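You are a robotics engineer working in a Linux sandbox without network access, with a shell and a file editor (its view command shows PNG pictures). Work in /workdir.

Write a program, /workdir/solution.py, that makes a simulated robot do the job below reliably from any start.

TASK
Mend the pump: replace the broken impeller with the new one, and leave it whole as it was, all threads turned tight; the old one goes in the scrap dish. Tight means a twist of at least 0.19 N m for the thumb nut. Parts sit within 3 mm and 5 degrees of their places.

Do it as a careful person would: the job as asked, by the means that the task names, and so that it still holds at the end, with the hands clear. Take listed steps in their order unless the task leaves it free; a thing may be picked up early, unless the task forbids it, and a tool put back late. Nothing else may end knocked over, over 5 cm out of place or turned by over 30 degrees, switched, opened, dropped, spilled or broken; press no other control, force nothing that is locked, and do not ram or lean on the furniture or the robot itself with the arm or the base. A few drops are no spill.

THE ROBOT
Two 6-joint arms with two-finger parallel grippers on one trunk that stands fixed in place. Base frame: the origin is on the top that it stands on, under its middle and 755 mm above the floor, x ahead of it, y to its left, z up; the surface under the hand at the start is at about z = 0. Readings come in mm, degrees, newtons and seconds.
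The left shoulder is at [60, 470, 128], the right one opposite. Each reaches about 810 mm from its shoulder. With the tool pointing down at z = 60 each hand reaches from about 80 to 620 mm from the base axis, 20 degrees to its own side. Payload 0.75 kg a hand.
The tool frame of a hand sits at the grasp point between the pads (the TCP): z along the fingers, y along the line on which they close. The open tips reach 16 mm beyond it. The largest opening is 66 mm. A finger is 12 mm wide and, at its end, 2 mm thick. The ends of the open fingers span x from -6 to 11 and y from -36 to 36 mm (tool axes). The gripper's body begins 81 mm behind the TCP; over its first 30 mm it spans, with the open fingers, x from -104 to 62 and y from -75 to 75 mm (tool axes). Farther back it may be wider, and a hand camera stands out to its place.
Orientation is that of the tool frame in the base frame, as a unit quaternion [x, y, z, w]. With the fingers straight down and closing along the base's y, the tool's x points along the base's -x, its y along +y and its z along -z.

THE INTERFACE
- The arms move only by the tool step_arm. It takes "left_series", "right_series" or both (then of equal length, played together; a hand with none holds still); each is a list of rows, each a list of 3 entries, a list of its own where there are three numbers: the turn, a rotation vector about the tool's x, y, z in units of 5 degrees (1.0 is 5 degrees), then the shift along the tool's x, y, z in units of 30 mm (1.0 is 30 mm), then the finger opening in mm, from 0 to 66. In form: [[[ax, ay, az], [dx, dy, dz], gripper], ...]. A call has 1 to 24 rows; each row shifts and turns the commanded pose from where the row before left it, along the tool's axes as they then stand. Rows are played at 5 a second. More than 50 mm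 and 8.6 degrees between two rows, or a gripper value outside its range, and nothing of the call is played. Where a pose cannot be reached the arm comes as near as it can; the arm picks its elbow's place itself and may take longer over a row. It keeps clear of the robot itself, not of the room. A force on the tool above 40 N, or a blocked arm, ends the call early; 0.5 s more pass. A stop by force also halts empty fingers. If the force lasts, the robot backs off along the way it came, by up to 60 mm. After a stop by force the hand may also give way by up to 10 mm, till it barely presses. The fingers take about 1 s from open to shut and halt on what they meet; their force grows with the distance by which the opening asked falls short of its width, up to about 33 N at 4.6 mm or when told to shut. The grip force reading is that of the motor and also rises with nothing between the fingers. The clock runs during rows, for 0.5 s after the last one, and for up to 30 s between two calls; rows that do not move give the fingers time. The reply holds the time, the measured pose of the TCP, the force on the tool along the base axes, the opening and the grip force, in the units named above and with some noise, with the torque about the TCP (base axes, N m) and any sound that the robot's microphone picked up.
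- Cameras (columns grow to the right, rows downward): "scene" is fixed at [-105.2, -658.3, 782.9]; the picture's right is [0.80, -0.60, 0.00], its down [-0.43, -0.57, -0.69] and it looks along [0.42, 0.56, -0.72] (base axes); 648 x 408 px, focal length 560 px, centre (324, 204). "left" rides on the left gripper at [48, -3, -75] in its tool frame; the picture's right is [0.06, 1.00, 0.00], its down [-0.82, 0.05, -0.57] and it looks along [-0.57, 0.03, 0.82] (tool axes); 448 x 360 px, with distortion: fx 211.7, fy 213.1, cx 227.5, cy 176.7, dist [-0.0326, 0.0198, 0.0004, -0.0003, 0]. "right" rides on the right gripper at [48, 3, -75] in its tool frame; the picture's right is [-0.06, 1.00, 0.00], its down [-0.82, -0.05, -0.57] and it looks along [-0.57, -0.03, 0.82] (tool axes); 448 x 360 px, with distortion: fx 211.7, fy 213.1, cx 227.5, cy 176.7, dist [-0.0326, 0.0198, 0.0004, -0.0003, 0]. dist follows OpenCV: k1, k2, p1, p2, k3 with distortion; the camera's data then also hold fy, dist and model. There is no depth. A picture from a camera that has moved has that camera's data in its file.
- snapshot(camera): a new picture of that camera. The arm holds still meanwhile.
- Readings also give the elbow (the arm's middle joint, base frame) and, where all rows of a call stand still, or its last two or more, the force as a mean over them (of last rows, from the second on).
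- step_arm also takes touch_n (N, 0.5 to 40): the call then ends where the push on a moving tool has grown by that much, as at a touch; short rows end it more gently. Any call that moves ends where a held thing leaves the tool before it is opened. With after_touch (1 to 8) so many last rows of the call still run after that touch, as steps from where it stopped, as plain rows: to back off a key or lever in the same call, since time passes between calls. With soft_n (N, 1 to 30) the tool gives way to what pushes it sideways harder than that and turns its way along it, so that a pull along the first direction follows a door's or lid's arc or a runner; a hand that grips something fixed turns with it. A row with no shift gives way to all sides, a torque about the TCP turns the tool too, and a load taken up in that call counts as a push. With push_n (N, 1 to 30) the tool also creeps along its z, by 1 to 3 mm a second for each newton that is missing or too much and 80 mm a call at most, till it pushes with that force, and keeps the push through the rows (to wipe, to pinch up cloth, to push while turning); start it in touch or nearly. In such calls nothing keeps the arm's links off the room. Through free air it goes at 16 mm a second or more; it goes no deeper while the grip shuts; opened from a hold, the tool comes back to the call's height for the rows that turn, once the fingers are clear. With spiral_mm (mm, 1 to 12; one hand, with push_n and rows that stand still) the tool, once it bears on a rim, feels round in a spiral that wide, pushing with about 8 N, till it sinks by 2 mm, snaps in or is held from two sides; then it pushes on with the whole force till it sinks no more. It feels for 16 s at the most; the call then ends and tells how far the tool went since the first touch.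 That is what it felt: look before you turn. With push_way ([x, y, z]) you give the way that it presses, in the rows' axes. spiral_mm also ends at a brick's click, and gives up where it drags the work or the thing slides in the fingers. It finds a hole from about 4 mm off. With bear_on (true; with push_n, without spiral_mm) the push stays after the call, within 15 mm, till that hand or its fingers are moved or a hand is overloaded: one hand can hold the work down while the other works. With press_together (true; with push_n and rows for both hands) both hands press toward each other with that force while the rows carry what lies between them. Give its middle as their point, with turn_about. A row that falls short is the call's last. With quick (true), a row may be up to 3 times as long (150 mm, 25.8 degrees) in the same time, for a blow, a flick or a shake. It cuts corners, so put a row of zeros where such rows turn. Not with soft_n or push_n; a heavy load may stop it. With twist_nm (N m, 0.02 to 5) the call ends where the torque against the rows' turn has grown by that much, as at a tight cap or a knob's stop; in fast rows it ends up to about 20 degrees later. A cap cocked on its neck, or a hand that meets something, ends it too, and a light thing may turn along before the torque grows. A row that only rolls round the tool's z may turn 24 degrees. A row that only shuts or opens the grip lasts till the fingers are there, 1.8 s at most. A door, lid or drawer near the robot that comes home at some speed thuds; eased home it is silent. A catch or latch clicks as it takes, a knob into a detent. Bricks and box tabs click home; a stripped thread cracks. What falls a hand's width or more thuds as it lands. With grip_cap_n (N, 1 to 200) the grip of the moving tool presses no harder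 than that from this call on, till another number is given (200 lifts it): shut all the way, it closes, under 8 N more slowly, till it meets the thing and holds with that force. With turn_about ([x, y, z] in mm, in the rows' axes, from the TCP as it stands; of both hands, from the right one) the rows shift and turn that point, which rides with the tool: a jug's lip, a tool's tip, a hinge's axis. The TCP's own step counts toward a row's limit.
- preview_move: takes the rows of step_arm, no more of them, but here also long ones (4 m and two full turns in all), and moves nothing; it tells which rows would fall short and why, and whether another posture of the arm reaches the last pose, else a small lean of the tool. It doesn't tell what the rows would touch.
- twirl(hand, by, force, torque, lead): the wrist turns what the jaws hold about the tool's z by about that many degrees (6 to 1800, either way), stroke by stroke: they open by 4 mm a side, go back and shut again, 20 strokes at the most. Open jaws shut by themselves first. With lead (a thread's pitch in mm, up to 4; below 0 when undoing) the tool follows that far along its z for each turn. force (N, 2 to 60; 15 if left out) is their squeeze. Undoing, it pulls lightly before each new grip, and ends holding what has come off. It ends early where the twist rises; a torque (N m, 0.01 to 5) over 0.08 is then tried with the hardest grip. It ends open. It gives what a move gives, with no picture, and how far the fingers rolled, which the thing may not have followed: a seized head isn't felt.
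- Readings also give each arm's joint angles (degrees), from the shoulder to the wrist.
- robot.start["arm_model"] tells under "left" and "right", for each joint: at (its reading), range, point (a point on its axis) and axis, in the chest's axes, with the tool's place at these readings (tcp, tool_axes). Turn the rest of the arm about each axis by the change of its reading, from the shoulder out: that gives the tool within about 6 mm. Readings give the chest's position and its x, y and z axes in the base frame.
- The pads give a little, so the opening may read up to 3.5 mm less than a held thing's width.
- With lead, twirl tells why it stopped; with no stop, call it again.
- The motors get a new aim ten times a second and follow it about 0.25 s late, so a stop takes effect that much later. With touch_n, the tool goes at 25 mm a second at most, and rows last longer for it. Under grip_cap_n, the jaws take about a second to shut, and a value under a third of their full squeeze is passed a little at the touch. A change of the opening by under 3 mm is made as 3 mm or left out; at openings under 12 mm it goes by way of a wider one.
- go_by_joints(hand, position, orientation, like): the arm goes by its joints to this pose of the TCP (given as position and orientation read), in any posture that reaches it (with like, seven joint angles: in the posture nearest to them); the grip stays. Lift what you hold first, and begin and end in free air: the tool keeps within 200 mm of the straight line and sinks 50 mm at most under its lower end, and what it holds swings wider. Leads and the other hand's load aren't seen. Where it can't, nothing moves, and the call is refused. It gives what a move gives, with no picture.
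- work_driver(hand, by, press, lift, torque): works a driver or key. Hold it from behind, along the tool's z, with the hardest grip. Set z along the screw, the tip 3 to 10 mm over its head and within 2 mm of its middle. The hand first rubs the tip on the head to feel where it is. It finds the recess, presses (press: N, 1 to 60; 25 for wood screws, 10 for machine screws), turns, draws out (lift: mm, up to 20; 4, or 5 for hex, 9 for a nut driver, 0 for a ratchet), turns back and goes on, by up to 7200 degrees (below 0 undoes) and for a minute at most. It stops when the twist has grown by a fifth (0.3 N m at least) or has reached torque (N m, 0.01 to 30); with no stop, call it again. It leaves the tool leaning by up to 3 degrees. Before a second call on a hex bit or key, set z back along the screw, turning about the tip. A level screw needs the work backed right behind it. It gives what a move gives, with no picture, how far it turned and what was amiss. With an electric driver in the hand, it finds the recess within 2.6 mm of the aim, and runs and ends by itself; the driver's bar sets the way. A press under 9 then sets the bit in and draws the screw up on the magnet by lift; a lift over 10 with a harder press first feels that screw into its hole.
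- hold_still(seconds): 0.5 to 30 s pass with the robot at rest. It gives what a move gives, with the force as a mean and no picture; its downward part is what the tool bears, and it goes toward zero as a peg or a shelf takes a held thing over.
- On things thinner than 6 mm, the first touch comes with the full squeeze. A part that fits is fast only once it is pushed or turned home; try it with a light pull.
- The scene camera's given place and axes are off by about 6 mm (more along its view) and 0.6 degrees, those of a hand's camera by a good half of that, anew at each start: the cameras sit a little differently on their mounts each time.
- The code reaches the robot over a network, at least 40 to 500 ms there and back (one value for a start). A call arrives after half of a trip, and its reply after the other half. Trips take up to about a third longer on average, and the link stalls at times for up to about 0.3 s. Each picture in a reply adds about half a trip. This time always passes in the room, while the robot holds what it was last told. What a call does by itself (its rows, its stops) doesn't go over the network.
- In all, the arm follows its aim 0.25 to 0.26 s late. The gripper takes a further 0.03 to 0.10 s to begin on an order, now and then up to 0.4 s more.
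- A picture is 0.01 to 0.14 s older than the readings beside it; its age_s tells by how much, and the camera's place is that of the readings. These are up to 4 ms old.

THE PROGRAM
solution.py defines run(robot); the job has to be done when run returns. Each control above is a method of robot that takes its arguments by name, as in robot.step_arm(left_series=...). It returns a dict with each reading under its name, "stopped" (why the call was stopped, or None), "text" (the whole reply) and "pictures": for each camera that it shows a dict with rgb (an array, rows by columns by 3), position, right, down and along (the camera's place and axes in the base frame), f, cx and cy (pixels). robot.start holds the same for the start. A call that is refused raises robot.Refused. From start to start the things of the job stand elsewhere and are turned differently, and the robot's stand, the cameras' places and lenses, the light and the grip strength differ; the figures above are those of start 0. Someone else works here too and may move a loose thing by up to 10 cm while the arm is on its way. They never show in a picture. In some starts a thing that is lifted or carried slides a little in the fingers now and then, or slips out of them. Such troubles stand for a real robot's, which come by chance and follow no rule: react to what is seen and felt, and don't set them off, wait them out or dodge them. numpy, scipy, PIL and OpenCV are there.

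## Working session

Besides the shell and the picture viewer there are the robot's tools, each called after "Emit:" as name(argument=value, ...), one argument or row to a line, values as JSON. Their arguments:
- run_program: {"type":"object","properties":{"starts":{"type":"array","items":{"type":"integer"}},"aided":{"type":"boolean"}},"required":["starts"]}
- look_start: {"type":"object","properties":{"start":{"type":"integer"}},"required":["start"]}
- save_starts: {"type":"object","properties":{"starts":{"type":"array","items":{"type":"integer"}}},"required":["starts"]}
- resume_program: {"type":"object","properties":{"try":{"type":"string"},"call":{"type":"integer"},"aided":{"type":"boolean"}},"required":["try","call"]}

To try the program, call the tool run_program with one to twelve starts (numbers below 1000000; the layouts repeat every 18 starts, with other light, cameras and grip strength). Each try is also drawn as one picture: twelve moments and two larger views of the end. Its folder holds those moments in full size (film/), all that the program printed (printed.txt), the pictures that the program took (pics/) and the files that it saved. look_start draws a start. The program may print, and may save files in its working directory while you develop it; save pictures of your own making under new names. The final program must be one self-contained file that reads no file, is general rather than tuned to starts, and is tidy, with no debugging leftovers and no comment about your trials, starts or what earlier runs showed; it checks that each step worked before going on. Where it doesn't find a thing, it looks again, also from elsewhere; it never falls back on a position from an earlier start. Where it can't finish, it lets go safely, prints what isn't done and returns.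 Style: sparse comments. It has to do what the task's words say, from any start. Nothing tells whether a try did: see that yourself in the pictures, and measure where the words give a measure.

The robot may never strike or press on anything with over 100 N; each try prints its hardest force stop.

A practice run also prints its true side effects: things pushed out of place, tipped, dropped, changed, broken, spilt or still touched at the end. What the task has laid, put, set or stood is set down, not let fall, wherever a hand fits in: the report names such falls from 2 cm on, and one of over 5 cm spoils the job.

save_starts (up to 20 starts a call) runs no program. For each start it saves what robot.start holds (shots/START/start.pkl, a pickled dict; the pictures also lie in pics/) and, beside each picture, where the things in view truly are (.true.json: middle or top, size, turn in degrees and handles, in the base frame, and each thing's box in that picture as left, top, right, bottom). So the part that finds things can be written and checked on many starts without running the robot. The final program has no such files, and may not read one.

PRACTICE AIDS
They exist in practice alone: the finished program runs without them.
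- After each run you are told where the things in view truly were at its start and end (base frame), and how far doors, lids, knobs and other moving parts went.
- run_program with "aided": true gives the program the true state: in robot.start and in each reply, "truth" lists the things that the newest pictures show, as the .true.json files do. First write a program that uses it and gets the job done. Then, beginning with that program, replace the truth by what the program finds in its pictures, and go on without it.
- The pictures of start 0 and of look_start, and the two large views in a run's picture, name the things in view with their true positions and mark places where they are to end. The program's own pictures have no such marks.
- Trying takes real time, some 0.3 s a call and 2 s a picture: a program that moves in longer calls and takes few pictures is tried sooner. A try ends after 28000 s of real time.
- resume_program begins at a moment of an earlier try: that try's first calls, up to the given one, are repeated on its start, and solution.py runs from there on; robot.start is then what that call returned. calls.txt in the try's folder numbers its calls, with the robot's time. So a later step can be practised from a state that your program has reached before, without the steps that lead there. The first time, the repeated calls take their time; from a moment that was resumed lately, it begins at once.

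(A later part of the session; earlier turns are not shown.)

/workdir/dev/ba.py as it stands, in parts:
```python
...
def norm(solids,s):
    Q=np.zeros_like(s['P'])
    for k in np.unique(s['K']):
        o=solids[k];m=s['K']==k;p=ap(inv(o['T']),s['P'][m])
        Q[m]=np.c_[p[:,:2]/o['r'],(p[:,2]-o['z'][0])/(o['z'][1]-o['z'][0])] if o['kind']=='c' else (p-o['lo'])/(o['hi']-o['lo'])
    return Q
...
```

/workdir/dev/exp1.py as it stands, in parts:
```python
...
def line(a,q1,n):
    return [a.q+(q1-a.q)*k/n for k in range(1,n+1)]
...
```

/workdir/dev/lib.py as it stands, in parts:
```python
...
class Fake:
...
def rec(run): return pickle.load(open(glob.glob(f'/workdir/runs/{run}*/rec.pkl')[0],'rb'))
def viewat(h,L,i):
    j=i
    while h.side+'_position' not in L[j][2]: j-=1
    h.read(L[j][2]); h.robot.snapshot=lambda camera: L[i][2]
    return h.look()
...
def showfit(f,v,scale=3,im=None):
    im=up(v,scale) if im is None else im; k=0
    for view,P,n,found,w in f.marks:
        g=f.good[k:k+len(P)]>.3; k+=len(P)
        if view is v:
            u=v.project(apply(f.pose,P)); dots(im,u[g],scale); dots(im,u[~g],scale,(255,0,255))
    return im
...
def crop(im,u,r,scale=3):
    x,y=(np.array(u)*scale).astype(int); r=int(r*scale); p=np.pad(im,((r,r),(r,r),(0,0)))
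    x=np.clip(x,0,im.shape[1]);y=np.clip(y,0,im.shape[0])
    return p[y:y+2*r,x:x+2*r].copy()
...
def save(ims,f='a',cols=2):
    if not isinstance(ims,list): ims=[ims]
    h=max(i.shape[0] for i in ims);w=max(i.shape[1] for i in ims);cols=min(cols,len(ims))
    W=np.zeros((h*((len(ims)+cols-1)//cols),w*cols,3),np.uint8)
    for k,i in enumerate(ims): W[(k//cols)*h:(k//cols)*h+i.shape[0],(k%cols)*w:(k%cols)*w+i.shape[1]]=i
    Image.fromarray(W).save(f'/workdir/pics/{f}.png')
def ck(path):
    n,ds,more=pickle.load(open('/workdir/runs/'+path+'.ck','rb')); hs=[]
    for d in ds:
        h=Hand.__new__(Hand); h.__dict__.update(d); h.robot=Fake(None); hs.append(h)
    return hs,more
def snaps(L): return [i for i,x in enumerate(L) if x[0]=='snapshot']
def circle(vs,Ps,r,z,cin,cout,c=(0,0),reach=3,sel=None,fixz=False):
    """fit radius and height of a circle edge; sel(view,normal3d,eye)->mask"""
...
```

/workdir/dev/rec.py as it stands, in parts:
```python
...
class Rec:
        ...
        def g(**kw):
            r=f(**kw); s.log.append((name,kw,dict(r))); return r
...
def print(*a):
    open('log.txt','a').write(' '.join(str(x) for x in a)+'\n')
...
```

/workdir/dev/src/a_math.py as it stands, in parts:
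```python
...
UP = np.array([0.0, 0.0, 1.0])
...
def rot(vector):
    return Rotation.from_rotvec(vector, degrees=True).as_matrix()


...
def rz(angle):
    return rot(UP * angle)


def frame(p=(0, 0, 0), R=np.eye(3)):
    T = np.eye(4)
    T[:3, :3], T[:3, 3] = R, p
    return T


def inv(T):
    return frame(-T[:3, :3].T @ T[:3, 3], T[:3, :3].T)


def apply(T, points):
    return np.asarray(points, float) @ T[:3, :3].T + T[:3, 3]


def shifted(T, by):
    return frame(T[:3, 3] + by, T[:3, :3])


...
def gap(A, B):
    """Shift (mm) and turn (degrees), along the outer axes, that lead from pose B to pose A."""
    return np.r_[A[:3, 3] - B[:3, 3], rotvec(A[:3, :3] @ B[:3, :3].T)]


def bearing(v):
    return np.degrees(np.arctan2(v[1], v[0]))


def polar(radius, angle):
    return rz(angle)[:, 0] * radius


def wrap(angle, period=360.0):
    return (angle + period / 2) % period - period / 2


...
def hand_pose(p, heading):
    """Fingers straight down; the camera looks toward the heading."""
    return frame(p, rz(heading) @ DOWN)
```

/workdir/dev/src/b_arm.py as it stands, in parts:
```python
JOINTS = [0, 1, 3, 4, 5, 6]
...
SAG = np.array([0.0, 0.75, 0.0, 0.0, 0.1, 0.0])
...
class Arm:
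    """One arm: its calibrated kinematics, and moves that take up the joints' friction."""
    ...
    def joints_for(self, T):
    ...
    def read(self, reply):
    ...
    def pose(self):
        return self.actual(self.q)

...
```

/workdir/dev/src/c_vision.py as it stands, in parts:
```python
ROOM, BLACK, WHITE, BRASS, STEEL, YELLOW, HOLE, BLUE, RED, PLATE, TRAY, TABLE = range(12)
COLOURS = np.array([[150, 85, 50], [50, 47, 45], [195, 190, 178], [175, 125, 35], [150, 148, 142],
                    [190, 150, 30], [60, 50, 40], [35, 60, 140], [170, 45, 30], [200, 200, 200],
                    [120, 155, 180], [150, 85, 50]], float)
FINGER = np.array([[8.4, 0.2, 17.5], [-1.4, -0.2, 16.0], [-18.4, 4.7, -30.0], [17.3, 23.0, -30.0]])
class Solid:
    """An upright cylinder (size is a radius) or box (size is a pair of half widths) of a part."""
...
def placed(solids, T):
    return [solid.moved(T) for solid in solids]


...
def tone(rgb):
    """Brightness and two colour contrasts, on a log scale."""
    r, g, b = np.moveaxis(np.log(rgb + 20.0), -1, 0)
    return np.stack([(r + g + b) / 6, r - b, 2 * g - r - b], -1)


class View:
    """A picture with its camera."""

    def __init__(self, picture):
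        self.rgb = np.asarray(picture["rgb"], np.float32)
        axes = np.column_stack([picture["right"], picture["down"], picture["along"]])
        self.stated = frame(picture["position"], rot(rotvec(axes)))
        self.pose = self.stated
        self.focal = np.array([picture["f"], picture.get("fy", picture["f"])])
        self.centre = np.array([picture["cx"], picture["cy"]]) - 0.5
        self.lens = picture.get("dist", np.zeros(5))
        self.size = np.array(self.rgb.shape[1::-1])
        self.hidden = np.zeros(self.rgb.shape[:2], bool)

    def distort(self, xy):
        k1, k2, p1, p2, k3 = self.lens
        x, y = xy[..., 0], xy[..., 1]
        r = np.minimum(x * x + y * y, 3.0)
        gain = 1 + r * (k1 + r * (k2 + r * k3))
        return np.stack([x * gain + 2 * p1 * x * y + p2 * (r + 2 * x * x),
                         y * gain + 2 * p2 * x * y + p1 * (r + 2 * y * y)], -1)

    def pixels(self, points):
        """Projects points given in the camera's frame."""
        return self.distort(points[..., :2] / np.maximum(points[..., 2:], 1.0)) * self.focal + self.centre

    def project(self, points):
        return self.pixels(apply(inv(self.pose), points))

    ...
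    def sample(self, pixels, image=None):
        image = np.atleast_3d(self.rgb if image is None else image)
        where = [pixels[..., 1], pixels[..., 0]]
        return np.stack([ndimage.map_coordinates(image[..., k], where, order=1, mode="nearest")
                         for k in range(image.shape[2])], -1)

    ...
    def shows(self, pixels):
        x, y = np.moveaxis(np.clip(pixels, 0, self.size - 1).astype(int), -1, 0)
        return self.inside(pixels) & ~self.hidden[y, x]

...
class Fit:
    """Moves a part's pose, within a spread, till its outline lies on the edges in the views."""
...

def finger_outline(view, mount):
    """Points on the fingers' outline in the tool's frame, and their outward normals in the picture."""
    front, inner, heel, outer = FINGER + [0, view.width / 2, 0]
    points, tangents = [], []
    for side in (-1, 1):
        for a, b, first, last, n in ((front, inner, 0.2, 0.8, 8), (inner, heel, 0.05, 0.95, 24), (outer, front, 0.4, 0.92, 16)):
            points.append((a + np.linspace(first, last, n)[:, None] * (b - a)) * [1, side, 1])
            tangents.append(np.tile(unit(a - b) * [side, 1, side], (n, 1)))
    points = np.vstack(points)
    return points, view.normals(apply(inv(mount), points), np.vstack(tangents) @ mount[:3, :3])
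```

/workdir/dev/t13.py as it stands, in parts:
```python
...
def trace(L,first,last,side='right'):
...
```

Emit:
run_program(
  starts=[7,0,2,3],
  aided=true,
)

```text
start 7: the program crashed; ended at 85 s after 79 calls; force stops 0; side effects: none; picture: runs/014_start7/film.png
truly, at the start (base frame, mm): drain pump motor middle [360.0, -110.0, 52.0], turned -94.0 degrees; new impeller middle [291.0, 144.0, 16.0], turned -151.0 degrees; pump housing middle [358.0, -110.0, 90.0], turned -94.0 degrees; thumb nut middle [412.0, -114.0, 104.0], turned -94.0 degrees; thumb nut middle [342.0, -61.0, 104.0], turned -94.0 degrees; thumb nut middle [335.0, -155.0, 104.0], turned -94.0 degrees; pump scrap top [249.0, -330.0, 4.0], turned -99.0 degrees; scrap dish middle [249.0, -330.0, 15.0], turned -99.0 degrees; large fountain tier middle [60.0, -140.0, 16.0], turned -81.0 degrees; drain pump leaflet middle [595.0, -100.0, 133.0], turned -90.0 degrees
truly, at the end (base frame, mm): drain pump motor middle [360.0, -110.0, 52.0], turned -94.0 degrees; new impeller middle [291.0, 144.0, 16.0], turned -151.0 degrees; pump housing middle [358.0, -110.0, 90.0], turned -94.0 degrees; thumb nut middle [412.0, -114.0, 104.0], turned -94.0 degrees; thumb nut middle [342.0, -61.0, 104.0], turned -94.0 degrees; thumb nut middle [335.0, -155.0, 104.0], turned -94.0 degrees; pump scrap top [249.0, -330.0, 4.0], turned -99.0 degrees; sparkling water jug middle [635.0, -460.0, 65.0], turned 0.0 degrees; scrap dish middle [249.0, -330.0, 15.0], turned -99.0 degrees; drain pump leaflet middle [595.0, -100.0, 133.0], turned -90.0 degrees; pump spares tray middle [325.0, 150.0, 8.0], turned -90.0 degrees
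Traceback (most recent call last):
  File "solution.py", line 596, in run
    try: main(robot)
         ~~~~^^^^^^^
  File "solution.py", line 613, in main
    T=hand_pose(h.shoulder*[1,1,0]+polar(rad,0 if rad<450 else 75)+[0,0,z+(60 if rad>450 else 0)],30); h.move(shifted(T,[0,0,60])); h.move(T,pace=6,rest=1)
                                                                                                       ~~~~~~^^^^^^^^^^^^^^^^^^^^^
  File "solution.py", line 209, in move
    steps = self.path(T, pace, turn)
  File "solution.py", line 198, in path
    raise Trouble("a place is out of reach")
<run_path>.Trouble: a place is out of reach

start 0: the program crashed; ended at 84 s after 79 calls; force stops 0; side effects: none; picture: runs/014_start0/film.png
truly, at the start (base frame, mm): drain pump motor middle [229.0, -112.0, 52.0], turned -79.0 degrees; new impeller middle [304.0, 140.0, 16.0], turned 155.0 degrees; pump housing middle [227.0, -112.0, 90.0], turned -79.0 degrees; thumb nut middle [280.0, -102.0, 104.0], turned -79.0 degrees; thumb nut middle [199.0, -69.0, 104.0], turned -79.0 degrees; thumb nut middle [216.0, -162.0, 104.0], turned -79.0 degrees; pump scrap top [252.0, -356.0, 4.0], turned -69.0 degrees; scrap dish middle [252.0, -356.0, 15.0], turned -69.0 degrees; sparkling water jug middle [635.0, -460.0, 65.0], turned 0.0 degrees; pump spares tray middle [325.0, 150.0, 8.0], turned -90.0 degrees
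truly, at the end (base frame, mm): drain pump motor middle [229.0, -112.0, 52.0], turned -79.0 degrees; new impeller middle [304.0, 140.0, 16.0], turned 155.0 degrees; pump housing middle [227.0, -112.0, 90.0], turned -79.0 degrees; thumb nut middle [280.0, -102.0, 104.0], turned -79.0 degrees; thumb nut middle [199.0, -69.0, 104.0], turned -79.0 degrees; thumb nut middle [216.0, -162.0, 104.0], turned -79.0 degrees; sparkling water jug middle [635.0, -460.0, 65.0], turned 0.0 degrees; scrap dish middle [252.0, -356.0, 15.0], turned -69.0 degrees; drain pump leaflet middle [595.0, -100.0, 133.0], turned -90.0 degrees; pump spares tray middle [325.0, 150.0, 8.0], turned -90.0 degrees
Traceback (most recent call last):
  File "solution.py", line 596, in run
    try: main(robot)
         ~~~~^^^^^^^
  File "solution.py", line 613, in main
    T=hand_pose(h.shoulder*[1,1,0]+polar(rad,0 if rad<450 else 75)+[0,0,z+(60 if rad>450 else 0)],30); h.move(shifted(T,[0,0,60])); h.move(T,pace=6,rest=1)
                                                                                                       ~~~~~~^^^^^^^^^^^^^^^^^^^^^
  File "solution.py", line 209, in move
    steps = self.path(T, pace, turn)
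  File "solution.py", line 198, in path
    raise Trouble("a place is out of reach")
<run_path>.Trouble: a place is out of reach

start 2: the program crashed; ended at 89 s after 79 calls; force stops 0; side effects: none; picture: runs/014_start2/film.png
truly, at the start (base frame, mm): drain pump motor middle [299.0, -129.0, 52.0], turned -106.0 degrees; new impeller middle [275.0, 110.0, 16.0], turned -90.0 degrees; pump housing middle [297.0, -128.0, 90.0], turned -106.0 degrees; thumb nut middle [349.0, -142.0, 104.0], turned -105.0 degrees; thumb nut middle [290.0, -77.0, 104.0], turned -105.0 degrees; thumb nut middle [265.0, -168.0, 104.0], turned -105.0 degrees; pump scrap top [242.0, -352.0, 4.0], turned -87.0 degrees; scrap dish middle [242.0, -352.0, 15.0], turned -87.0 degrees; sparkling water jug middle [635.0, -460.0, 65.0], turned 0.0 degrees
truly, at the end (base frame, mm): drain pump motor middle [299.0, -129.0, 52.0], turned -106.0 degrees; new impeller middle [275.0, 110.0, 16.0], turned -90.0 degrees; pump housing middle [297.0, -128.0, 90.0], turned -106.0 degrees; thumb nut middle [349.0, -142.0, 104.0], turned -105.0 degrees; thumb nut middle [290.0, -77.0, 104.0], turned -105.0 degrees; thumb nut middle [265.0, -168.0, 104.0], turned -105.0 degrees; pump scrap top [242.0, -352.0, 4.0], turned -87.0 degrees; sparkling water jug middle [635.0, -460.0, 65.0], turned 0.0 degrees; scrap dish middle [242.0, -352.0, 15.0], turned -87.0 degrees; drain pump leaflet middle [595.0, -100.0, 133.0], turned -90.0 degrees
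Traceback (most recent call last):
  File "solution.py", line 596, in run
    try: main(robot)
         ~~~~^^^^^^^
  File "solution.py", line 613, in main
    T=hand_pose(h.shoulder*[1,1,0]+polar(rad,0 if rad<450 else 75)+[0,0,z+(60 if rad>450 else 0)],30); h.move(shifted(T,[0,0,60])); h.move(T,pace=6,rest=1)
                                                                                                       ~~~~~~^^^^^^^^^^^^^^^^^^^^^
  File "solution.py", line 209, in move
    steps = self.path(T, pace, turn)
  File "solution.py", line 198, in path
    raise Trouble("a place is out of reach")
<run_path>.Trouble: a place is out of reach

start 3: the program crashed; ended at 84 s after 79 calls; force stops 0; side effects: none; picture: runs/014_start3/film.png
truly, at the start (base frame, mm): drain pump motor middle [226.0, -130.0, 52.0], turned -94.0 degrees; new impeller middle [294.0, 134.0, 16.0], turned -9.0 degrees; pump housing middle [225.0, -130.0, 90.0], turned -94.0 degrees; thumb nut middle [278.0, -134.0, 104.0], turned -94.0 degrees; thumb nut middle [208.0, -82.0, 104.0], turned -94.0 degrees; thumb nut middle [201.0, -176.0, 104.0], turned -94.0 degrees; pump scrap top [268.0, -354.0, 4.0], turned -111.0 degrees; scrap dish middle [268.0, -354.0, 15.0], turned -111.0 degrees; juice jug middle [635.0, 260.0, 65.0], turned 0.0 degrees; sparkling water jug middle [635.0, -460.0, 65.0], turned 0.0 degrees; large fountain tier middle [60.0, -140.0, 16.0], turned -81.0 degrees; drain pump leaflet middle [595.0, -100.0, 133.0], turned -90.0 degrees; pump spares tray middle [325.0, 150.0, 8.0], turned -90.0 degrees
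truly, at the end (base frame, mm): drain pump motor middle [226.0, -130.0, 52.0], turned -94.0 degrees; new impeller middle [294.0, 134.0, 16.0], turned -9.0 degrees; pump housing middle [225.0, -130.0, 90.0], turned -94.0 degrees; thumb nut middle [278.0, -134.0, 104.0], turned -94.0 degrees; thumb nut middle [208.0, -82.0, 104.0], turned -94.0 degrees; thumb nut middle [201.0, -176.0, 104.0], turned -94.0 degrees; pump scrap top [268.0, -354.0, 4.0], turned -111.0 degrees; sparkling water jug middle [635.0, -460.0, 65.0], turned 0.0 degrees; juice jug middle [635.0, 260.0, 65.0], turned 0.0 degrees; scrap dish middle [268.0, -354.0, 15.0], turned -111.0 degrees; pump spares tray middle [325.0, 150.0, 8.0], turned -90.0 degrees; drain pump leaflet middle [595.0, -100.0, 133.0], turned -90.0 degrees
Traceback (most recent call last):
  File "solution.py", line 596, in run
    try: main(robot)
         ~~~~^^^^^^^
  File "solution.py", line 613, in main
    T=hand_pose(h.shoulder*[1,1,0]+polar(rad,0 if rad<450 else 75)+[0,0,z+(60 if rad>450 else 0)],30); h.move(shifted(T,[0,0,60])); h.move(T,pace=6,rest=1)
                                                                                                       ~~~~~~^^^^^^^^^^^^^^^^^^^^^
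  File "solution.py", line 209, in move
    steps = self.path(T, pace, turn)
  File "solution.py", line 198, in path
    raise Trouble("a place is out of reach")
<run_path>.Trouble: a place is out of reach
```

```bash
cd /workdir/dev; cat > t17.py <<'EOF'
from t13 import *
import io
ims=[np.full((300,400,3),255,np.uint8) for _ in range(6)]
cols=[(255,0,0),(0,160,0),(0,0,255),(200,120,0)]
for s,c in zip((0,2,3,7),cols):
    L=rec(f'014_start{s}'); o=trace(L,0,0)
    for x in o:
        if x[1]>3: continue
        for j in range(6):
            a=x[3][j]-x[2][j]+SAG[j]; b=x[4][j]-x[2][j]; R=[.6,2.5,1.6,.8,1,.8][j]
            cv2.circle(ims[j],(int(200+a/R*200),int(150-b/R*200)),2,c,-1 if x[0]<42 else 1)
for j,im in enumerate(ims):
    R=[.6,2.5,1.6,.8,1,.8][j]; g=.1 if R<=1 else .5
    for k in range(-10,11):
        cv2.line(im,(int(200+k*g/R*200),145),(int(200+k*g/R*200),155),(0,0,0)); cv2.line(im,(195,int(150+k*g/R*200)),(205,int(150+k*g/R*200)),(0,0,0))
    cv2.putText(im,f'j{j+1} tick {g}',(5,15),0,.5,(0,0,0)); cv2.rectangle(im,(0,0),(399,299),(0,0,0))
save(ims,cols=3)
EOF
python3 t17.py
```

```text
(no output)
```

View /workdir/pics/a.png

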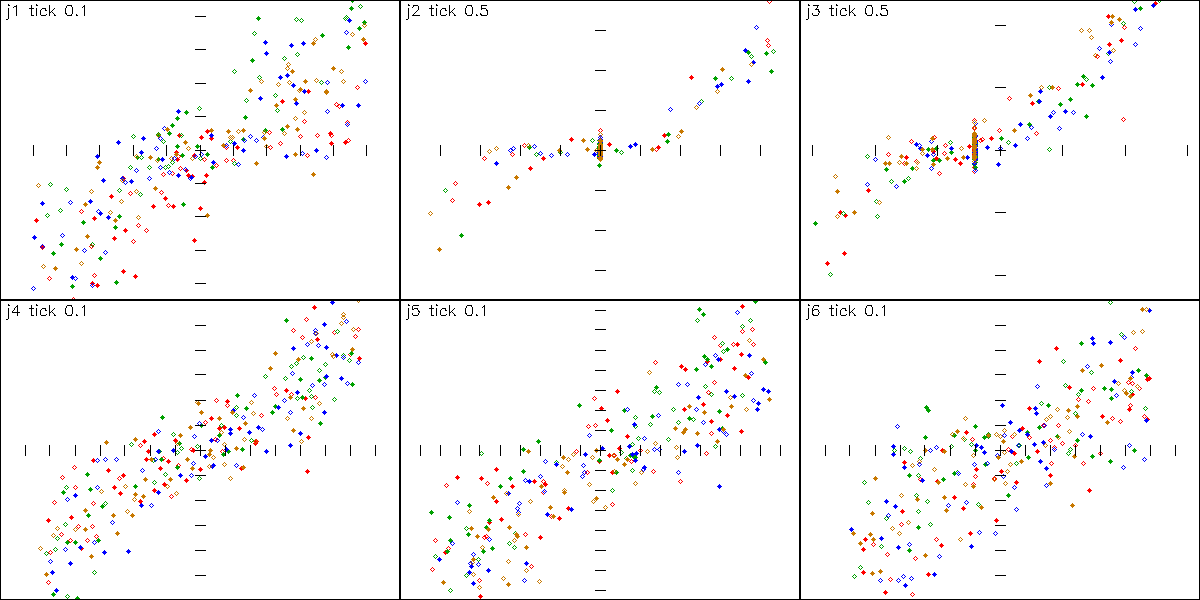

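```bash
cd /workdir/dev; cat > t18.py <<'EOF'
from t13 import *
for s in (0,2,3,7):
    L=rec(f'014_start{s}'); o=trace(L,0,0)
    if s==0: print(L[20][2]['right_orientation'],L[20][2]['right_position'],L[20][2]['right_joint angles'])
    for j in (0,3,4,5):
        d=np.array([(x[3][j]-x[2][j],p[3][j]-p[4][j],1,x[4][j]-x[2][j],x[3][j]-x[4][j]) for p,x in zip(o,o[1:]) if x[1]<=3])
        c=np.linalg.lstsq(d[:,:3],d[:,3])[0]; print(s,j,c,(d[:,:3]@c-d[:,3]).std().round(3),'lag',np.percentile(d[:,4],[5,50,95]),end=' | ')
    print()
L=rec('014_start0'); o=trace(L,0,0)
for x in o[6:30]: r=np.array(L[x[0]][2]['right_joint angles'])[JOINTS]; print(x[1],'set',(x[3]-x[2])[[0,3,4,5]],'moved',(x[4]-x[2])[[0,3,4,5]],'lag',(x[3]-x[4])[[0,3,4,5]],'read-exact',r-x[4])
EOF
python3 t18.py
```

```text
[-0.261, 0.965, 0.005, -0.022] [350.2, -486.7, 89.6] [-3.1, -4.5, 0.0, 122.9, -0.3, 64.2, -33.4]
0 0 [ 0.6  -0.02 -0.1 ] 0.099 lag [-0.13  0.07  0.35] | 0 3 [0.6  0.07 0.04] 0.117 lag [-0.36 -0.08  0.25] | 0 4 [ 0.62 -0.04  0.04] 0.18 lag [-0.51 -0.04  0.37] | 0 5 [ 0.68  0.14 -0.12] 0.161 lag [-0.2   0.12  0.43] | 
2 0 [ 0.8  -0.    0.04] 0.107 lag [-0.24 -0.04  0.15] | 2 3 [0.66 0.12 0.02] 0.115 lag [-0.29 -0.01  0.26] | 2 4 [0.64 0.06 0.08] 0.165 lag [-0.48 -0.06  0.3 ] | 2 5 [0.6  0.06 0.03] 0.184 lag [-0.4  -0.08  0.38] | 
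3 0 [ 0.52  0.04 -0.01] 0.103 lag [-0.23  0.    0.33] | 3 3 [ 0.7  -0.04 -0.01] 0.122 lag [-0.3   0.03  0.3 ] | 3 4 [ 0.61 -0.07 -0.05] 0.164 lag [-0.33  0.02  0.45] | 3 5 [ 0.63  0.09 -0.04] 0.186 lag [-0.29  0.03  0.39] | 
7 0 [ 0.63  0.09 -0.02] 0.097 lag [-0.19  0.04  0.22] | 7 3 [0.73 0.07 0.  ] 0.129 lag [-0.25  0.01  0.27] | 7 4 [ 0.65  0.17 -0.08] 0.149 lag [-0.35  0.01  0.37] | 7 5 [ 0.66  0.16 -0.02] 0.139 lag [-0.27  0.02  0.31] | 
2 set [-0.06  0.17  0.46 -0.55] moved [ 0.04 -0.07  0.14 -0.4 ] lag [-0.1   0.24  0.32 -0.15] read-exact [-0.07  0.02 -0.02  0.05  0.01 -0.18]
3 set [-0.19 -0.13  0.54 -0.29] moved [-0.38 -0.05  0.17 -0.5 ] lag [ 0.19 -0.08  0.37  0.21] read-exact [ 0.01  0.02  0.03  0.   -0.06  0.02]
1 set [-0.43 -0.21 -0.7   0.01] moved [-0.6  -0.04 -0.73 -0.08] lag [ 0.17 -0.18  0.03  0.09] read-exact [ 0.01  0.01 -0.06  0.04 -0.03 -0.09]
2 set [-0.1  -0.32 -0.65 -0.46] moved [-0.14 -0.18 -0.36 -0.57] lag [ 0.04 -0.14 -0.29  0.11] read-exact [-0.05  0.1  -0.03  0.01  0.04 -0.12]
3 set [-0.02 -0.02 -0.   -0.25] moved [-0.02 -0.    0.01 -0.13] lag [-0.   -0.02 -0.01 -0.12] read-exact [-0.03  0.04 -0.07  0.02 -0.07  0.  ]
1 set [-0.47  0.1  -0.26 -0.09] moved [-0.29  0.09 -0.29 -0.08] lag [-0.18  0.01  0.04 -0.01] read-exact [ 0.06  0.09 -0.01 -0.08  0.02 -0.02]
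2 set [-0.26 -0.43  0.04 -0.39] moved [-0.26 -0.04  0.07 -0.25] lag [ 0.01 -0.38 -0.03 -0.15] read-exact [ 0.03  0.08 -0.05 -0.03 -0.04  0.03]
3 set [-0.23 -0.34  0.5  -0.24] moved [-0.09 -0.15  0.45 -0.38] lag [-0.14 -0.19  0.05  0.15] read-exact [ 0.01 -0.   -0.07 -0.08  0.01  0.11]
1 set [ 0.01 -0.06 -0.1  -0.38] moved [ 0.04 -0.12 -0.06 -0.05] lag [-0.03  0.07 -0.04 -0.33] read-exact [-0.02  0.01 -0.11  0.04  0.06 -0.04]
2 set [-0.14 -0.37 -0.4   0.07] moved [-0.17 -0.08 -0.44 -0.13] lag [ 0.03 -0.28  0.04  0.19] read-exact [ 0.05  0.05 -0.07 -0.08  0.1  -0.01]
3 set [-0.02  0.16  0.61  0.41] moved [-0.08  0.09  0.09  0.13] lag [0.06 0.07 0.52 0.28] read-exact [ 0.03  0.07 -0.03 -0.06  0.01  0.06]
1 set [ 0.11  0.35 -0.59  0.2 ] moved [ 0.01  0.24 -0.35 -0.1 ] lag [ 0.11  0.11 -0.24  0.3 ] read-exact [ 0.02 -0.06  0.04  0.   -0.04  0.06]
2 set [ 0.   -0.31 -0.04 -0.55] moved [-0.17 -0.1  -0.11 -0.49] lag [ 0.18 -0.21  0.07 -0.06] read-exact [-0.01  0.04 -0.03  0.   -0.03 -0.15]
3 set [-0.31 -0.24  0.33  0.52] moved [-0.41 -0.21  0.4   0.16] lag [ 0.1  -0.03 -0.08  0.35] read-exact [ 0.    0.05 -0.   -0.09 -0.04 -0.12]
1 set [-0.32  0.43  0.32  0.48] moved [-0.2   0.05  0.2   0.36] lag [-0.11  0.39  0.12  0.13] read-exact [ 0.    0.03 -0.04 -0.04  0.06 -0.07]
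2 set [ 0.4   0.22 -0.01 -0.54] moved [ 0.02  0.03  0.29 -0.36] lag [ 0.38  0.2  -0.3  -0.18] read-exact [-0.01 -0.04  0.07  0.03 -0.03 -0.12]
3 set [ 0.02  0.11 -0.37  0.36] moved [-0.08  0.19 -0.17 -0.16] lag [ 0.1  -0.09 -0.2   0.52] read-exact [-0.04 -0.03 -0.03 -0.06 -0.06  0.05]
1 set [ 0.44 -0.51  0.42  0.59] moved [ 0.02 -0.27  0.23  0.28] lag [ 0.42 -0.24  0.19  0.31] read-exact [-0.06  0.03 -0.04  0.01  0.02 -0.03]
2 set [ 0.03  0.   -0.62 -0.13] moved [ 0.04 -0.08 -0.1   0.07] lag [-0.    0.08 -0.52 -0.2 ] read-exact [-0.09  0.05 -0.11 -0.01  0.01 -0.1 ]
3 set [-0.03  0.08 -0.54  0.16] moved [-0.08  0.09 -0.18  0.36] lag [ 0.04 -0.01 -0.35 -0.2 ] read-exact [-0.02  0.04 -0.04  0.   -0.   -0.06]
1 set [ 0.39 -0.61  0.61 -0.18] moved [ 0.05 -0.28  0.48 -0.19] lag [ 0.34 -0.32  0.13  0.01] read-exact [-0.07 -0.03  0.1  -0.02 -0.18 -0.07]
2 set [-0.23 -0.18  0.57  0.6 ] moved [-0.36 -0.16  0.41  0.29] lag [ 0.14 -0.02  0.16  0.31] read-exact [ 0.1   0.04  0.01 -0.06 -0.08  0.04]
3 set [-0.22 -0.21 -0.05  0.59] moved [-0.24 -0.   -0.03  0.12] lag [ 0.02 -0.2  -0.03  0.47] read-exact [ 0.04  0.07 -0.04 -0.05 -0.06  0.12]
1 set [ 0.02  0.64  0.31 -0.23] moved [ 0.05  0.37  0.42 -0.  ] lag [-0.03  0.27 -0.11 -0.23] read-exact [-0.01  0.03 -0.03 -0.02  0.02  0.02]
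```

```bash
cd /workdir/dev; cat > t19.py <<'EOF'
from lib import *
import glob
# hue/chroma histograms over hand pictures of many starts
H=np.zeros((200,360))
for f in glob.glob('/workdir/shots/*/pics/000_[lr]*.png')+glob.glob('/workdir/runs/009*/pics/*right.png')[::3]:
    rgb=ndimage.uniform_filter(np.asarray(Image.open(f).convert('RGB'),np.float32)[:125],(2,2,1)); t=tone(rgb)
    H+=np.histogram2d(-t[...,2].ravel(),t[...,1].ravel(),bins=(200,360),range=((-1.3,1.2),(-2,2.5)))[0]
im=cv2.applyColorMap((np.log1p(H)/np.log1p(H.max())*255).astype(np.uint8),cv2.COLORMAP_INFERNO)[...,::-1]; im=cv2.resize(im,None,fx=3,fy=3)
for x in np.arange(-2,2.5,.5):
    u=int((x+2)*240); cv2.line(im,(u,0),(u,600),(60,90,60)); cv2.putText(im,str(x),(u,595),0,.4,(0,255,0))
for y in np.arange(-1,1.3,.5):
    v=int((-y+1.3)*240); cv2.line(im,(0,v),(1080,v),(60,90,60)); cv2.putText(im,str(y),(0,v),0,.4,(0,255,0))
save(im)
a=Arm(Fake(rec('014_start0')[0][2]),'right'); print(a.range.T)
for z in (30,120,180,220,260,300):
    print(z,[r for r in range(120,640,20) if a.joints_for(hand_pose(a.shoulder*[1,1,0]+[r,0,z],0)) is not None][::100],max(r for r in range(120,640,10) if a.joints_for(hand_pose(a.shoulder*[1,1,0]+[r,0,z],0)) is not None))
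EOF
python3 t19.py
```

```text
[[-175. -104.    2. -175. -105. -175.]
 [ 175.   70.  178.  175.  126.  175.]]
30 [120] 590
120 [120] 570
180 [120] 550
220 [120] 530
260 [120] 500
300 [120] 470
```

View /workdir/pics/a.png

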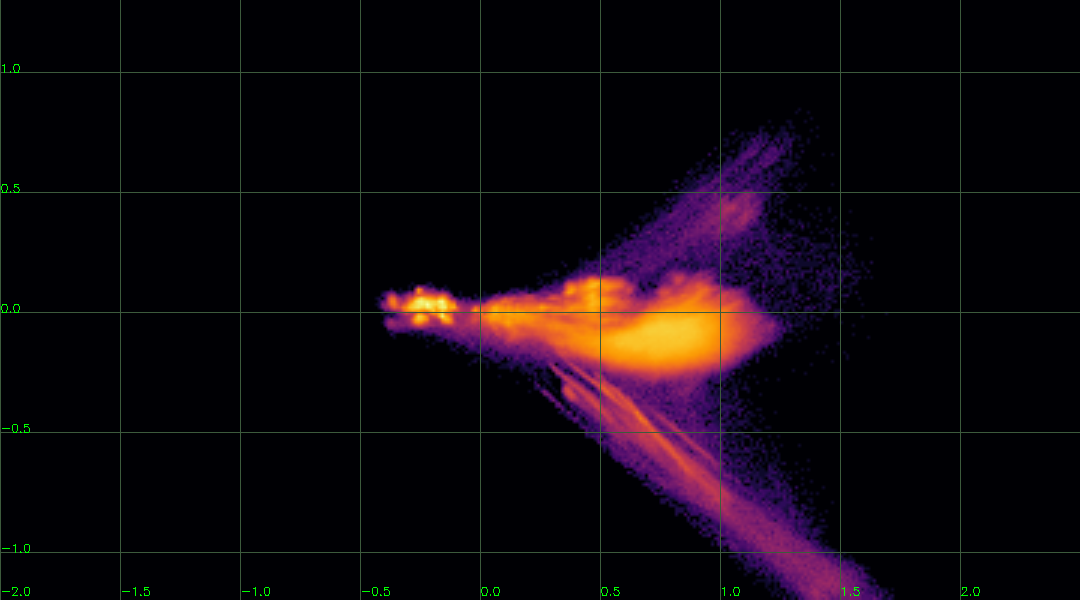

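```bash
cd /workdir/dev; python3 - <<'EOF'
import re
s=open('src/c_vision.py').read()
s=s.replace('''ROOM, BLACK, WHITE, BRASS, STEEL, YELLOW, HOLE, BLUE, RED, PLATE, TRAY, TABLE = range(12)''','''TABLE, BLACK, WHITE, BRASS, STEEL, YELLOW, HOLE, BLUE, RED, PLATE, TRAY, TAN = range(12)''').replace('[120, 155, 180], [150, 85, 50]]','[120, 155, 180], [130, 95, 55]]').replace('ROOM','TABLE')
s=s.replace('''class View:
''','''def ramp(x, none, full):
    return np.clip((x - none) / (full - none), 0, 1)


def likeness(rgb):
    """How much each pixel looks like each colour, from 0 to 1."""
    rgb = cv2.GaussianBlur(rgb, (0, 0), 0.7)
    _, warm, green = np.moveaxis(tone(rgb), -1, 0)
    hue, chroma, light = np.degrees(np.arctan2(green, warm)), np.hypot(warm, green), rgb.max(2)
    return {TABLE: ramp(hue, -28, -22) * ramp(hue, 8, 3) * ramp(chroma, 0.2, 0.3),
            BLACK: ramp(light, 125, 90) * ramp(chroma, 0.45, 0.3),
            WHITE: ramp(light, 80, 120) * ramp(chroma, 0.6, 0.4) * ramp(warm, -0.08, 0.02),
            BRASS: ramp(hue, 10, 18) * ramp(hue, 80, 65) * ramp(chroma, 0.35, 0.6),
            TAN: ramp(hue, 4, 10) * ramp(hue, 35, 25) * ramp(chroma, 0.3, 0.45),
            RED: ramp(hue, -20, -27) * ramp(green, -0.2, -0.35) * (warm > 0),
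            BLUE: ramp(warm, -0.35, -0.6) * ramp(green, 0.0, -0.12),
            TRAY: ramp(warm, 0.02, -0.06) * ramp(light, 45, 65)}


class View:
''')
s=s.replace('''        self.hidden = np.zeros(self.rgb.shape[:2], bool)

''','''        self.hidden = np.zeros(self.rgb.shape[:2], bool)

    @cached_property
    def likeness(self):
        return likeness(self.rgb)

    def plan(self, colour, cells, z=0.0):
        """The likeness to a colour at a map's cells on a level; NaN where they aren't seen."""
        points = apply(inv(self.pose), cells + UP * z)
        pixels = self.pixels(points)
        seen = self.shows(pixels) & (points[..., 2] > 0.55 * np.linalg.norm(points, axis=-1))
        return np.where(seen, self.sample(pixels, self.likeness[colour])[..., 0], np.nan)

''')
s=s.replace('''def finger_outline(''','''def grid(centre, radius, step):
    span = np.arange(-radius, radius + step / 2, step)
    return np.stack(np.meshgrid(centre[0] + span, centre[1] + span, [0.0], indexing="ij"), -1)[:, :, 0]


def search(view, marks, guess, radius, turn=0.0, count=3):
    """The places within radius and turn of a guess where the marks' colours match best."""
    step, margin = 2.0 if radius < 100 else 3.0, 42
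    cells = grid(guess[:3, 3], radius + margin * step, step)
    plans = {key: ndimage.gaussian_filter(np.nan_to_num(view.plan(key[0], cells, guess[2, 3] + key[1]), nan=0.3), 0.8)
             for key in {(colour, point[2]) for colour, point, _ in marks}}
    yaws = bearing(guess[:2, 0]) + np.arange(-turn, turn + 1, 5.0)
    cells = cells[margin:-margin, margin:-margin]
    scores = np.zeros((len(yaws), len(cells), len(cells)), np.float32)
    for score, R in zip(scores, map(rz, yaws)):
        for colour, point, weight in marks:
            i, j = margin + np.round(R @ point / step).astype(int)[:2]
            score += weight * plans[colour, point[2]][i:i + len(cells), j:j + len(cells)]
    scores /= sum(weight for *_, weight in marks if weight > 0)
    found = []
    for _ in range(count):
        k, i, j = np.unravel_index(scores.argmax(), scores.shape)
        found.append((float(scores[k, i, j]), frame(cells[i, j] + UP * guess[2, 3], rz(yaws[k]))))
        near = np.linalg.norm(cells - cells[i, j], axis=-1) < 15
        scores[(np.abs(wrap(yaws - yaws[k])) < 30)[:, None, None] & near] = -1
    return found


def finger_outline(''')
open('src/c_vision.py','w').write(s)
s=open('src/a_math.py').read()
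s='from functools import cached_property\n\n'+s
open('src/a_math.py','w').write(s)
EOF
cat > src/d_parts.py <<'EOF'
STUD_ANGLES = (0, 115, -115)
STUDS = [polar(52, angle) for angle in STUD_ANGLES]
FLANGE_Z, SHAFT_TOP, STUD_TOP, PUMP_TOP, TRAY_Z = 56.0, 83.5, 103.0, 124.0, 6.0


def spots(colour, radius, z, weight, count=6, centre=np.zeros(3)):
    """Marks on a circle where a colour is (or, with a weight under 0, is not) to be seen."""
    return [(colour, centre + polar(radius, 360 * (k + 0.5) / count) + UP * z, weight / count) for k in range(count)]


@dataclass(eq=False)
class Part:
    """A part's shape (mm, from the middle of its foot), its seat in the pump and how it is gripped."""
    name: str
    solids: list
    marks: list
    seat: np.ndarray
    radius: float
    height: float
    grip: tuple
    width: float
    opening: float
    period: float = 0.0


def impeller(colour):
    vanes = [Solid((21, 1.2), 2.7, 16.5, colour, "ts", frame(R=rz(angle))) for angle in (0, 90)]
    return [Solid(21, 0, 2.7, colour, "t"), Solid(7, 2.7, 20, colour), Solid(3.4, 19.99, 20.01, HOLE, "t")] + vanes


def housing():
    outlet = frame((0, 0, 20.5), rot((0, -90, 0)))
    solids = [Solid(32, 0, 40, WHITE, "tbs"), Solid(15, 40, 68, WHITE, "t"), Solid(16.2, 40, 63, WHITE),
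              Solid(11, 67.99, 68.01, HOLE, "t"), Solid(10.5, 20, 53, WHITE, "s", outlet), Solid(11.7, 53, 64, WHITE, "", outlet)]
    for angle, stud in zip(STUD_ANGLES, STUDS):
        solids += [Solid(9, 2, 40, WHITE, "ts", frame(stud)), Solid((10, 2), 4, 36, WHITE, "", frame(0.7 * stud, rz(angle)))]
    return solids


MOTOR = [Solid((68, 75), 0, 6, PLATE, "t"), Solid(63, 50, FLANGE_Z, BLACK, "tbs"), Solid(45, 6, 50, BLACK),
         Solid((21, 36), 6, 44, YELLOW, at=frame((-41, 0, 0))), Solid(27.5, FLANGE_Z, 59, RED, "tb")]
MOTOR += [Solid(3, FLANGE_Z, STUD_TOP - 7, BLACK, at=frame(stud)) for stud in STUDS]
MOTOR += [Solid(3, STUD_TOP - 7, STUD_TOP, STEEL, "s", frame(stud)) for stud in STUDS]

HOUSING = Part("housing", housing(),
               spots(WHITE, 24, 40, 2, 10) + spots(WHITE, 13, 68, 1) + spots(WHITE, 44, 40, -1.5, 6)
               + spots(WHITE, 4, 30, 0.5, 3, polar(52, 180)) + sum((spots(WHITE, 6, 40, 0.7, 4, stud) for stud in STUDS), []),
               frame(UP * FLANGE_Z), radius=64, height=68, grip=(2.5, 66), width=29, opening=50, period=360)
NUTS = [Part("thumb nut", [Solid(12.6, 7, 16, BRASS, "t"), Solid(8, 0, 7, BRASS), Solid(3.35, 15.99, 16.01, HOLE, "t")],
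             spots(BRASS, 8, 16, 1, 8) + spots(BRASS, 21, 16, -0.6, 8),
             frame(stud + UP * 96), radius=13, height=16, grip=(0, 22), width=22, opening=36) for stud in STUDS]
CAP = Part("shaft cap", [Solid(8, 0, 14, BLUE, "tbs")], spots(BLUE, 4, 14, 1) + spots(BLUE, 15, 14, -0.6, 8),
           frame(UP * 76), radius=8, height=14, grip=(2.5, 19), width=15, opening=30)
OLD = Part("broken impeller", impeller(TAN), spots(TAN, 14, 5, 1, 12) + spots(TAN, 29, 5, -0.8, 12),
           frame(UP * FLANGE_Z), radius=21, height=20, grip=(2.5, 23.5), width=15, opening=36, period=90)
NEW = Part("new impeller", impeller(WHITE), spots(WHITE, 14, 5, 1, 12) + spots(WHITE, 30, 5, -0.8, 12),
           frame(UP * FLANGE_Z), radius=21, height=20, grip=(2.5, 23), width=40, opening=56, period=90)


def pump_solids(fitted):
    return MOTOR + [solid for part in fitted for solid in placed(part.solids, part.seat)]


def pump_marks(fitted):
    marks = spots(BLACK, 45, FLANGE_Z, 1.5, 6)
    marks += [(WHITE, np.array([x, y, 6.0]), 0.2) for x in (-61, 61) for y in (-68, 68)]
    if HOUSING not in fitted:
        return marks + spots(RED, 26, 59, 3, 16)
    for part in (HOUSING, *NUTS):
        if part in fitted:
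            marks += [(colour, apply(part.seat, point), weight) for colour, point, weight in part.marks
                      if part is not HOUSING or np.hypot(*point[:2]) < 45 or point[2] < 40]
    return marks
EOF
sed -i 's/^from functools import cached_property/from dataclasses import dataclass\nfrom functools import cached_property/' src/a_math.py
cat > t20.py <<'EOF'
from lib import *
import time
(h,),m=ck('010_start7/seen'); P=m['P']; L=rec('010'); S=snaps(L); ims=[]
for i in S[-8:]:
    v=viewat(h,L,i); t=time.time(); c=search(v,pump_marks([OLD,CAP]),shifted(P,[30,-20,0]),120,40); t=time.time()-t
    f=Fit([v],pump_solids([OLD,CAP]),c[0][1],[5,5,1,.3,.3,5]); g=Fit([v],pump_solids([OLD,CAP]),f.pose,[5,5,5,2,2,5],reaches=(3,2,2))
    print(i,round(t,2),[round(x[0],2) for x in c],gap(c[0][1],P)[[0,1,5]],round(f.count),f.score.round(2),gap(f.pose@frame([0,0,85]),P@frame([0,0,85])),gap(g.pose@frame([0,0,85]),P@frame([0,0,85])))
    ims.append(crop(showfit(f,v),v.project(apply(P,[0,0,60])),85))
save(ims,cols=4)
EOF
python3 t20.py
```

```text
218 0.04 [0.72, 0.66, 0.62] [0. 1. 0.] 332 0.87 [ 0.24 -0.16 -0.24  0.03  0.06  0.03] [ 0.24 -0.15 -0.26  0.03  0.05  0.03]
220 0.04 [0.71, 0.67, 0.63] [ 0.  1. -5.] 318 0.79 [ 0.2  -0.22 -0.28  0.01  0.12  0.03] [ 0.21 -0.22 -0.29  0.01  0.13  0.03]
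222 0.03 [0.68, 0.67, 0.64] [ 0.  1. -5.] 307 0.81 [-0.28 -0.18 -0.34  0.11  0.04 -0.31] [-0.28 -0.19 -0.35  0.12  0.04 -0.31]
225 0.03 [0.64, 0.64, 0.6] [ 0.  1. -5.] 307 0.85 [ 0.18 -0.41 -0.5  -0.14  0.1  -0.21] [ 0.18 -0.39 -0.53 -0.16  0.1  -0.21]
228 0.03 [0.64, 0.64, 0.64] [ -81. -140.  -35.] 29 0.17 [ -77.22 -141.87   -0.47    0.24    0.06  -33.64] [ -75.55 -142.27   -0.42    0.48   -0.18  -31.96]
231 0.03 [0.74, 0.66, 0.66] [ 0.  1. -5.] 296 0.77 [ 0.16 -0.06 -0.82  0.11  0.17 -0.29] [ 0.18 -0.06 -0.84  0.12  0.19 -0.29]
234 0.03 [0.61, 0.61, 0.55] [ -90. -140.   30.] 24 0.09 [ -84.85 -142.87    0.7    -0.05    0.08   31.8 ] [ -81.82 -141.31    2.91   -0.98    1.98   32.68]
236 0.03 [0.58, 0.57, 0.54] [0. 1. 5.] 221 0.88 [-0.11 -0.22 -0.28 -0.12 -0.02 -0.05] [-0.13 -0.21 -0.26 -0.14 -0.05 -0.06]
```

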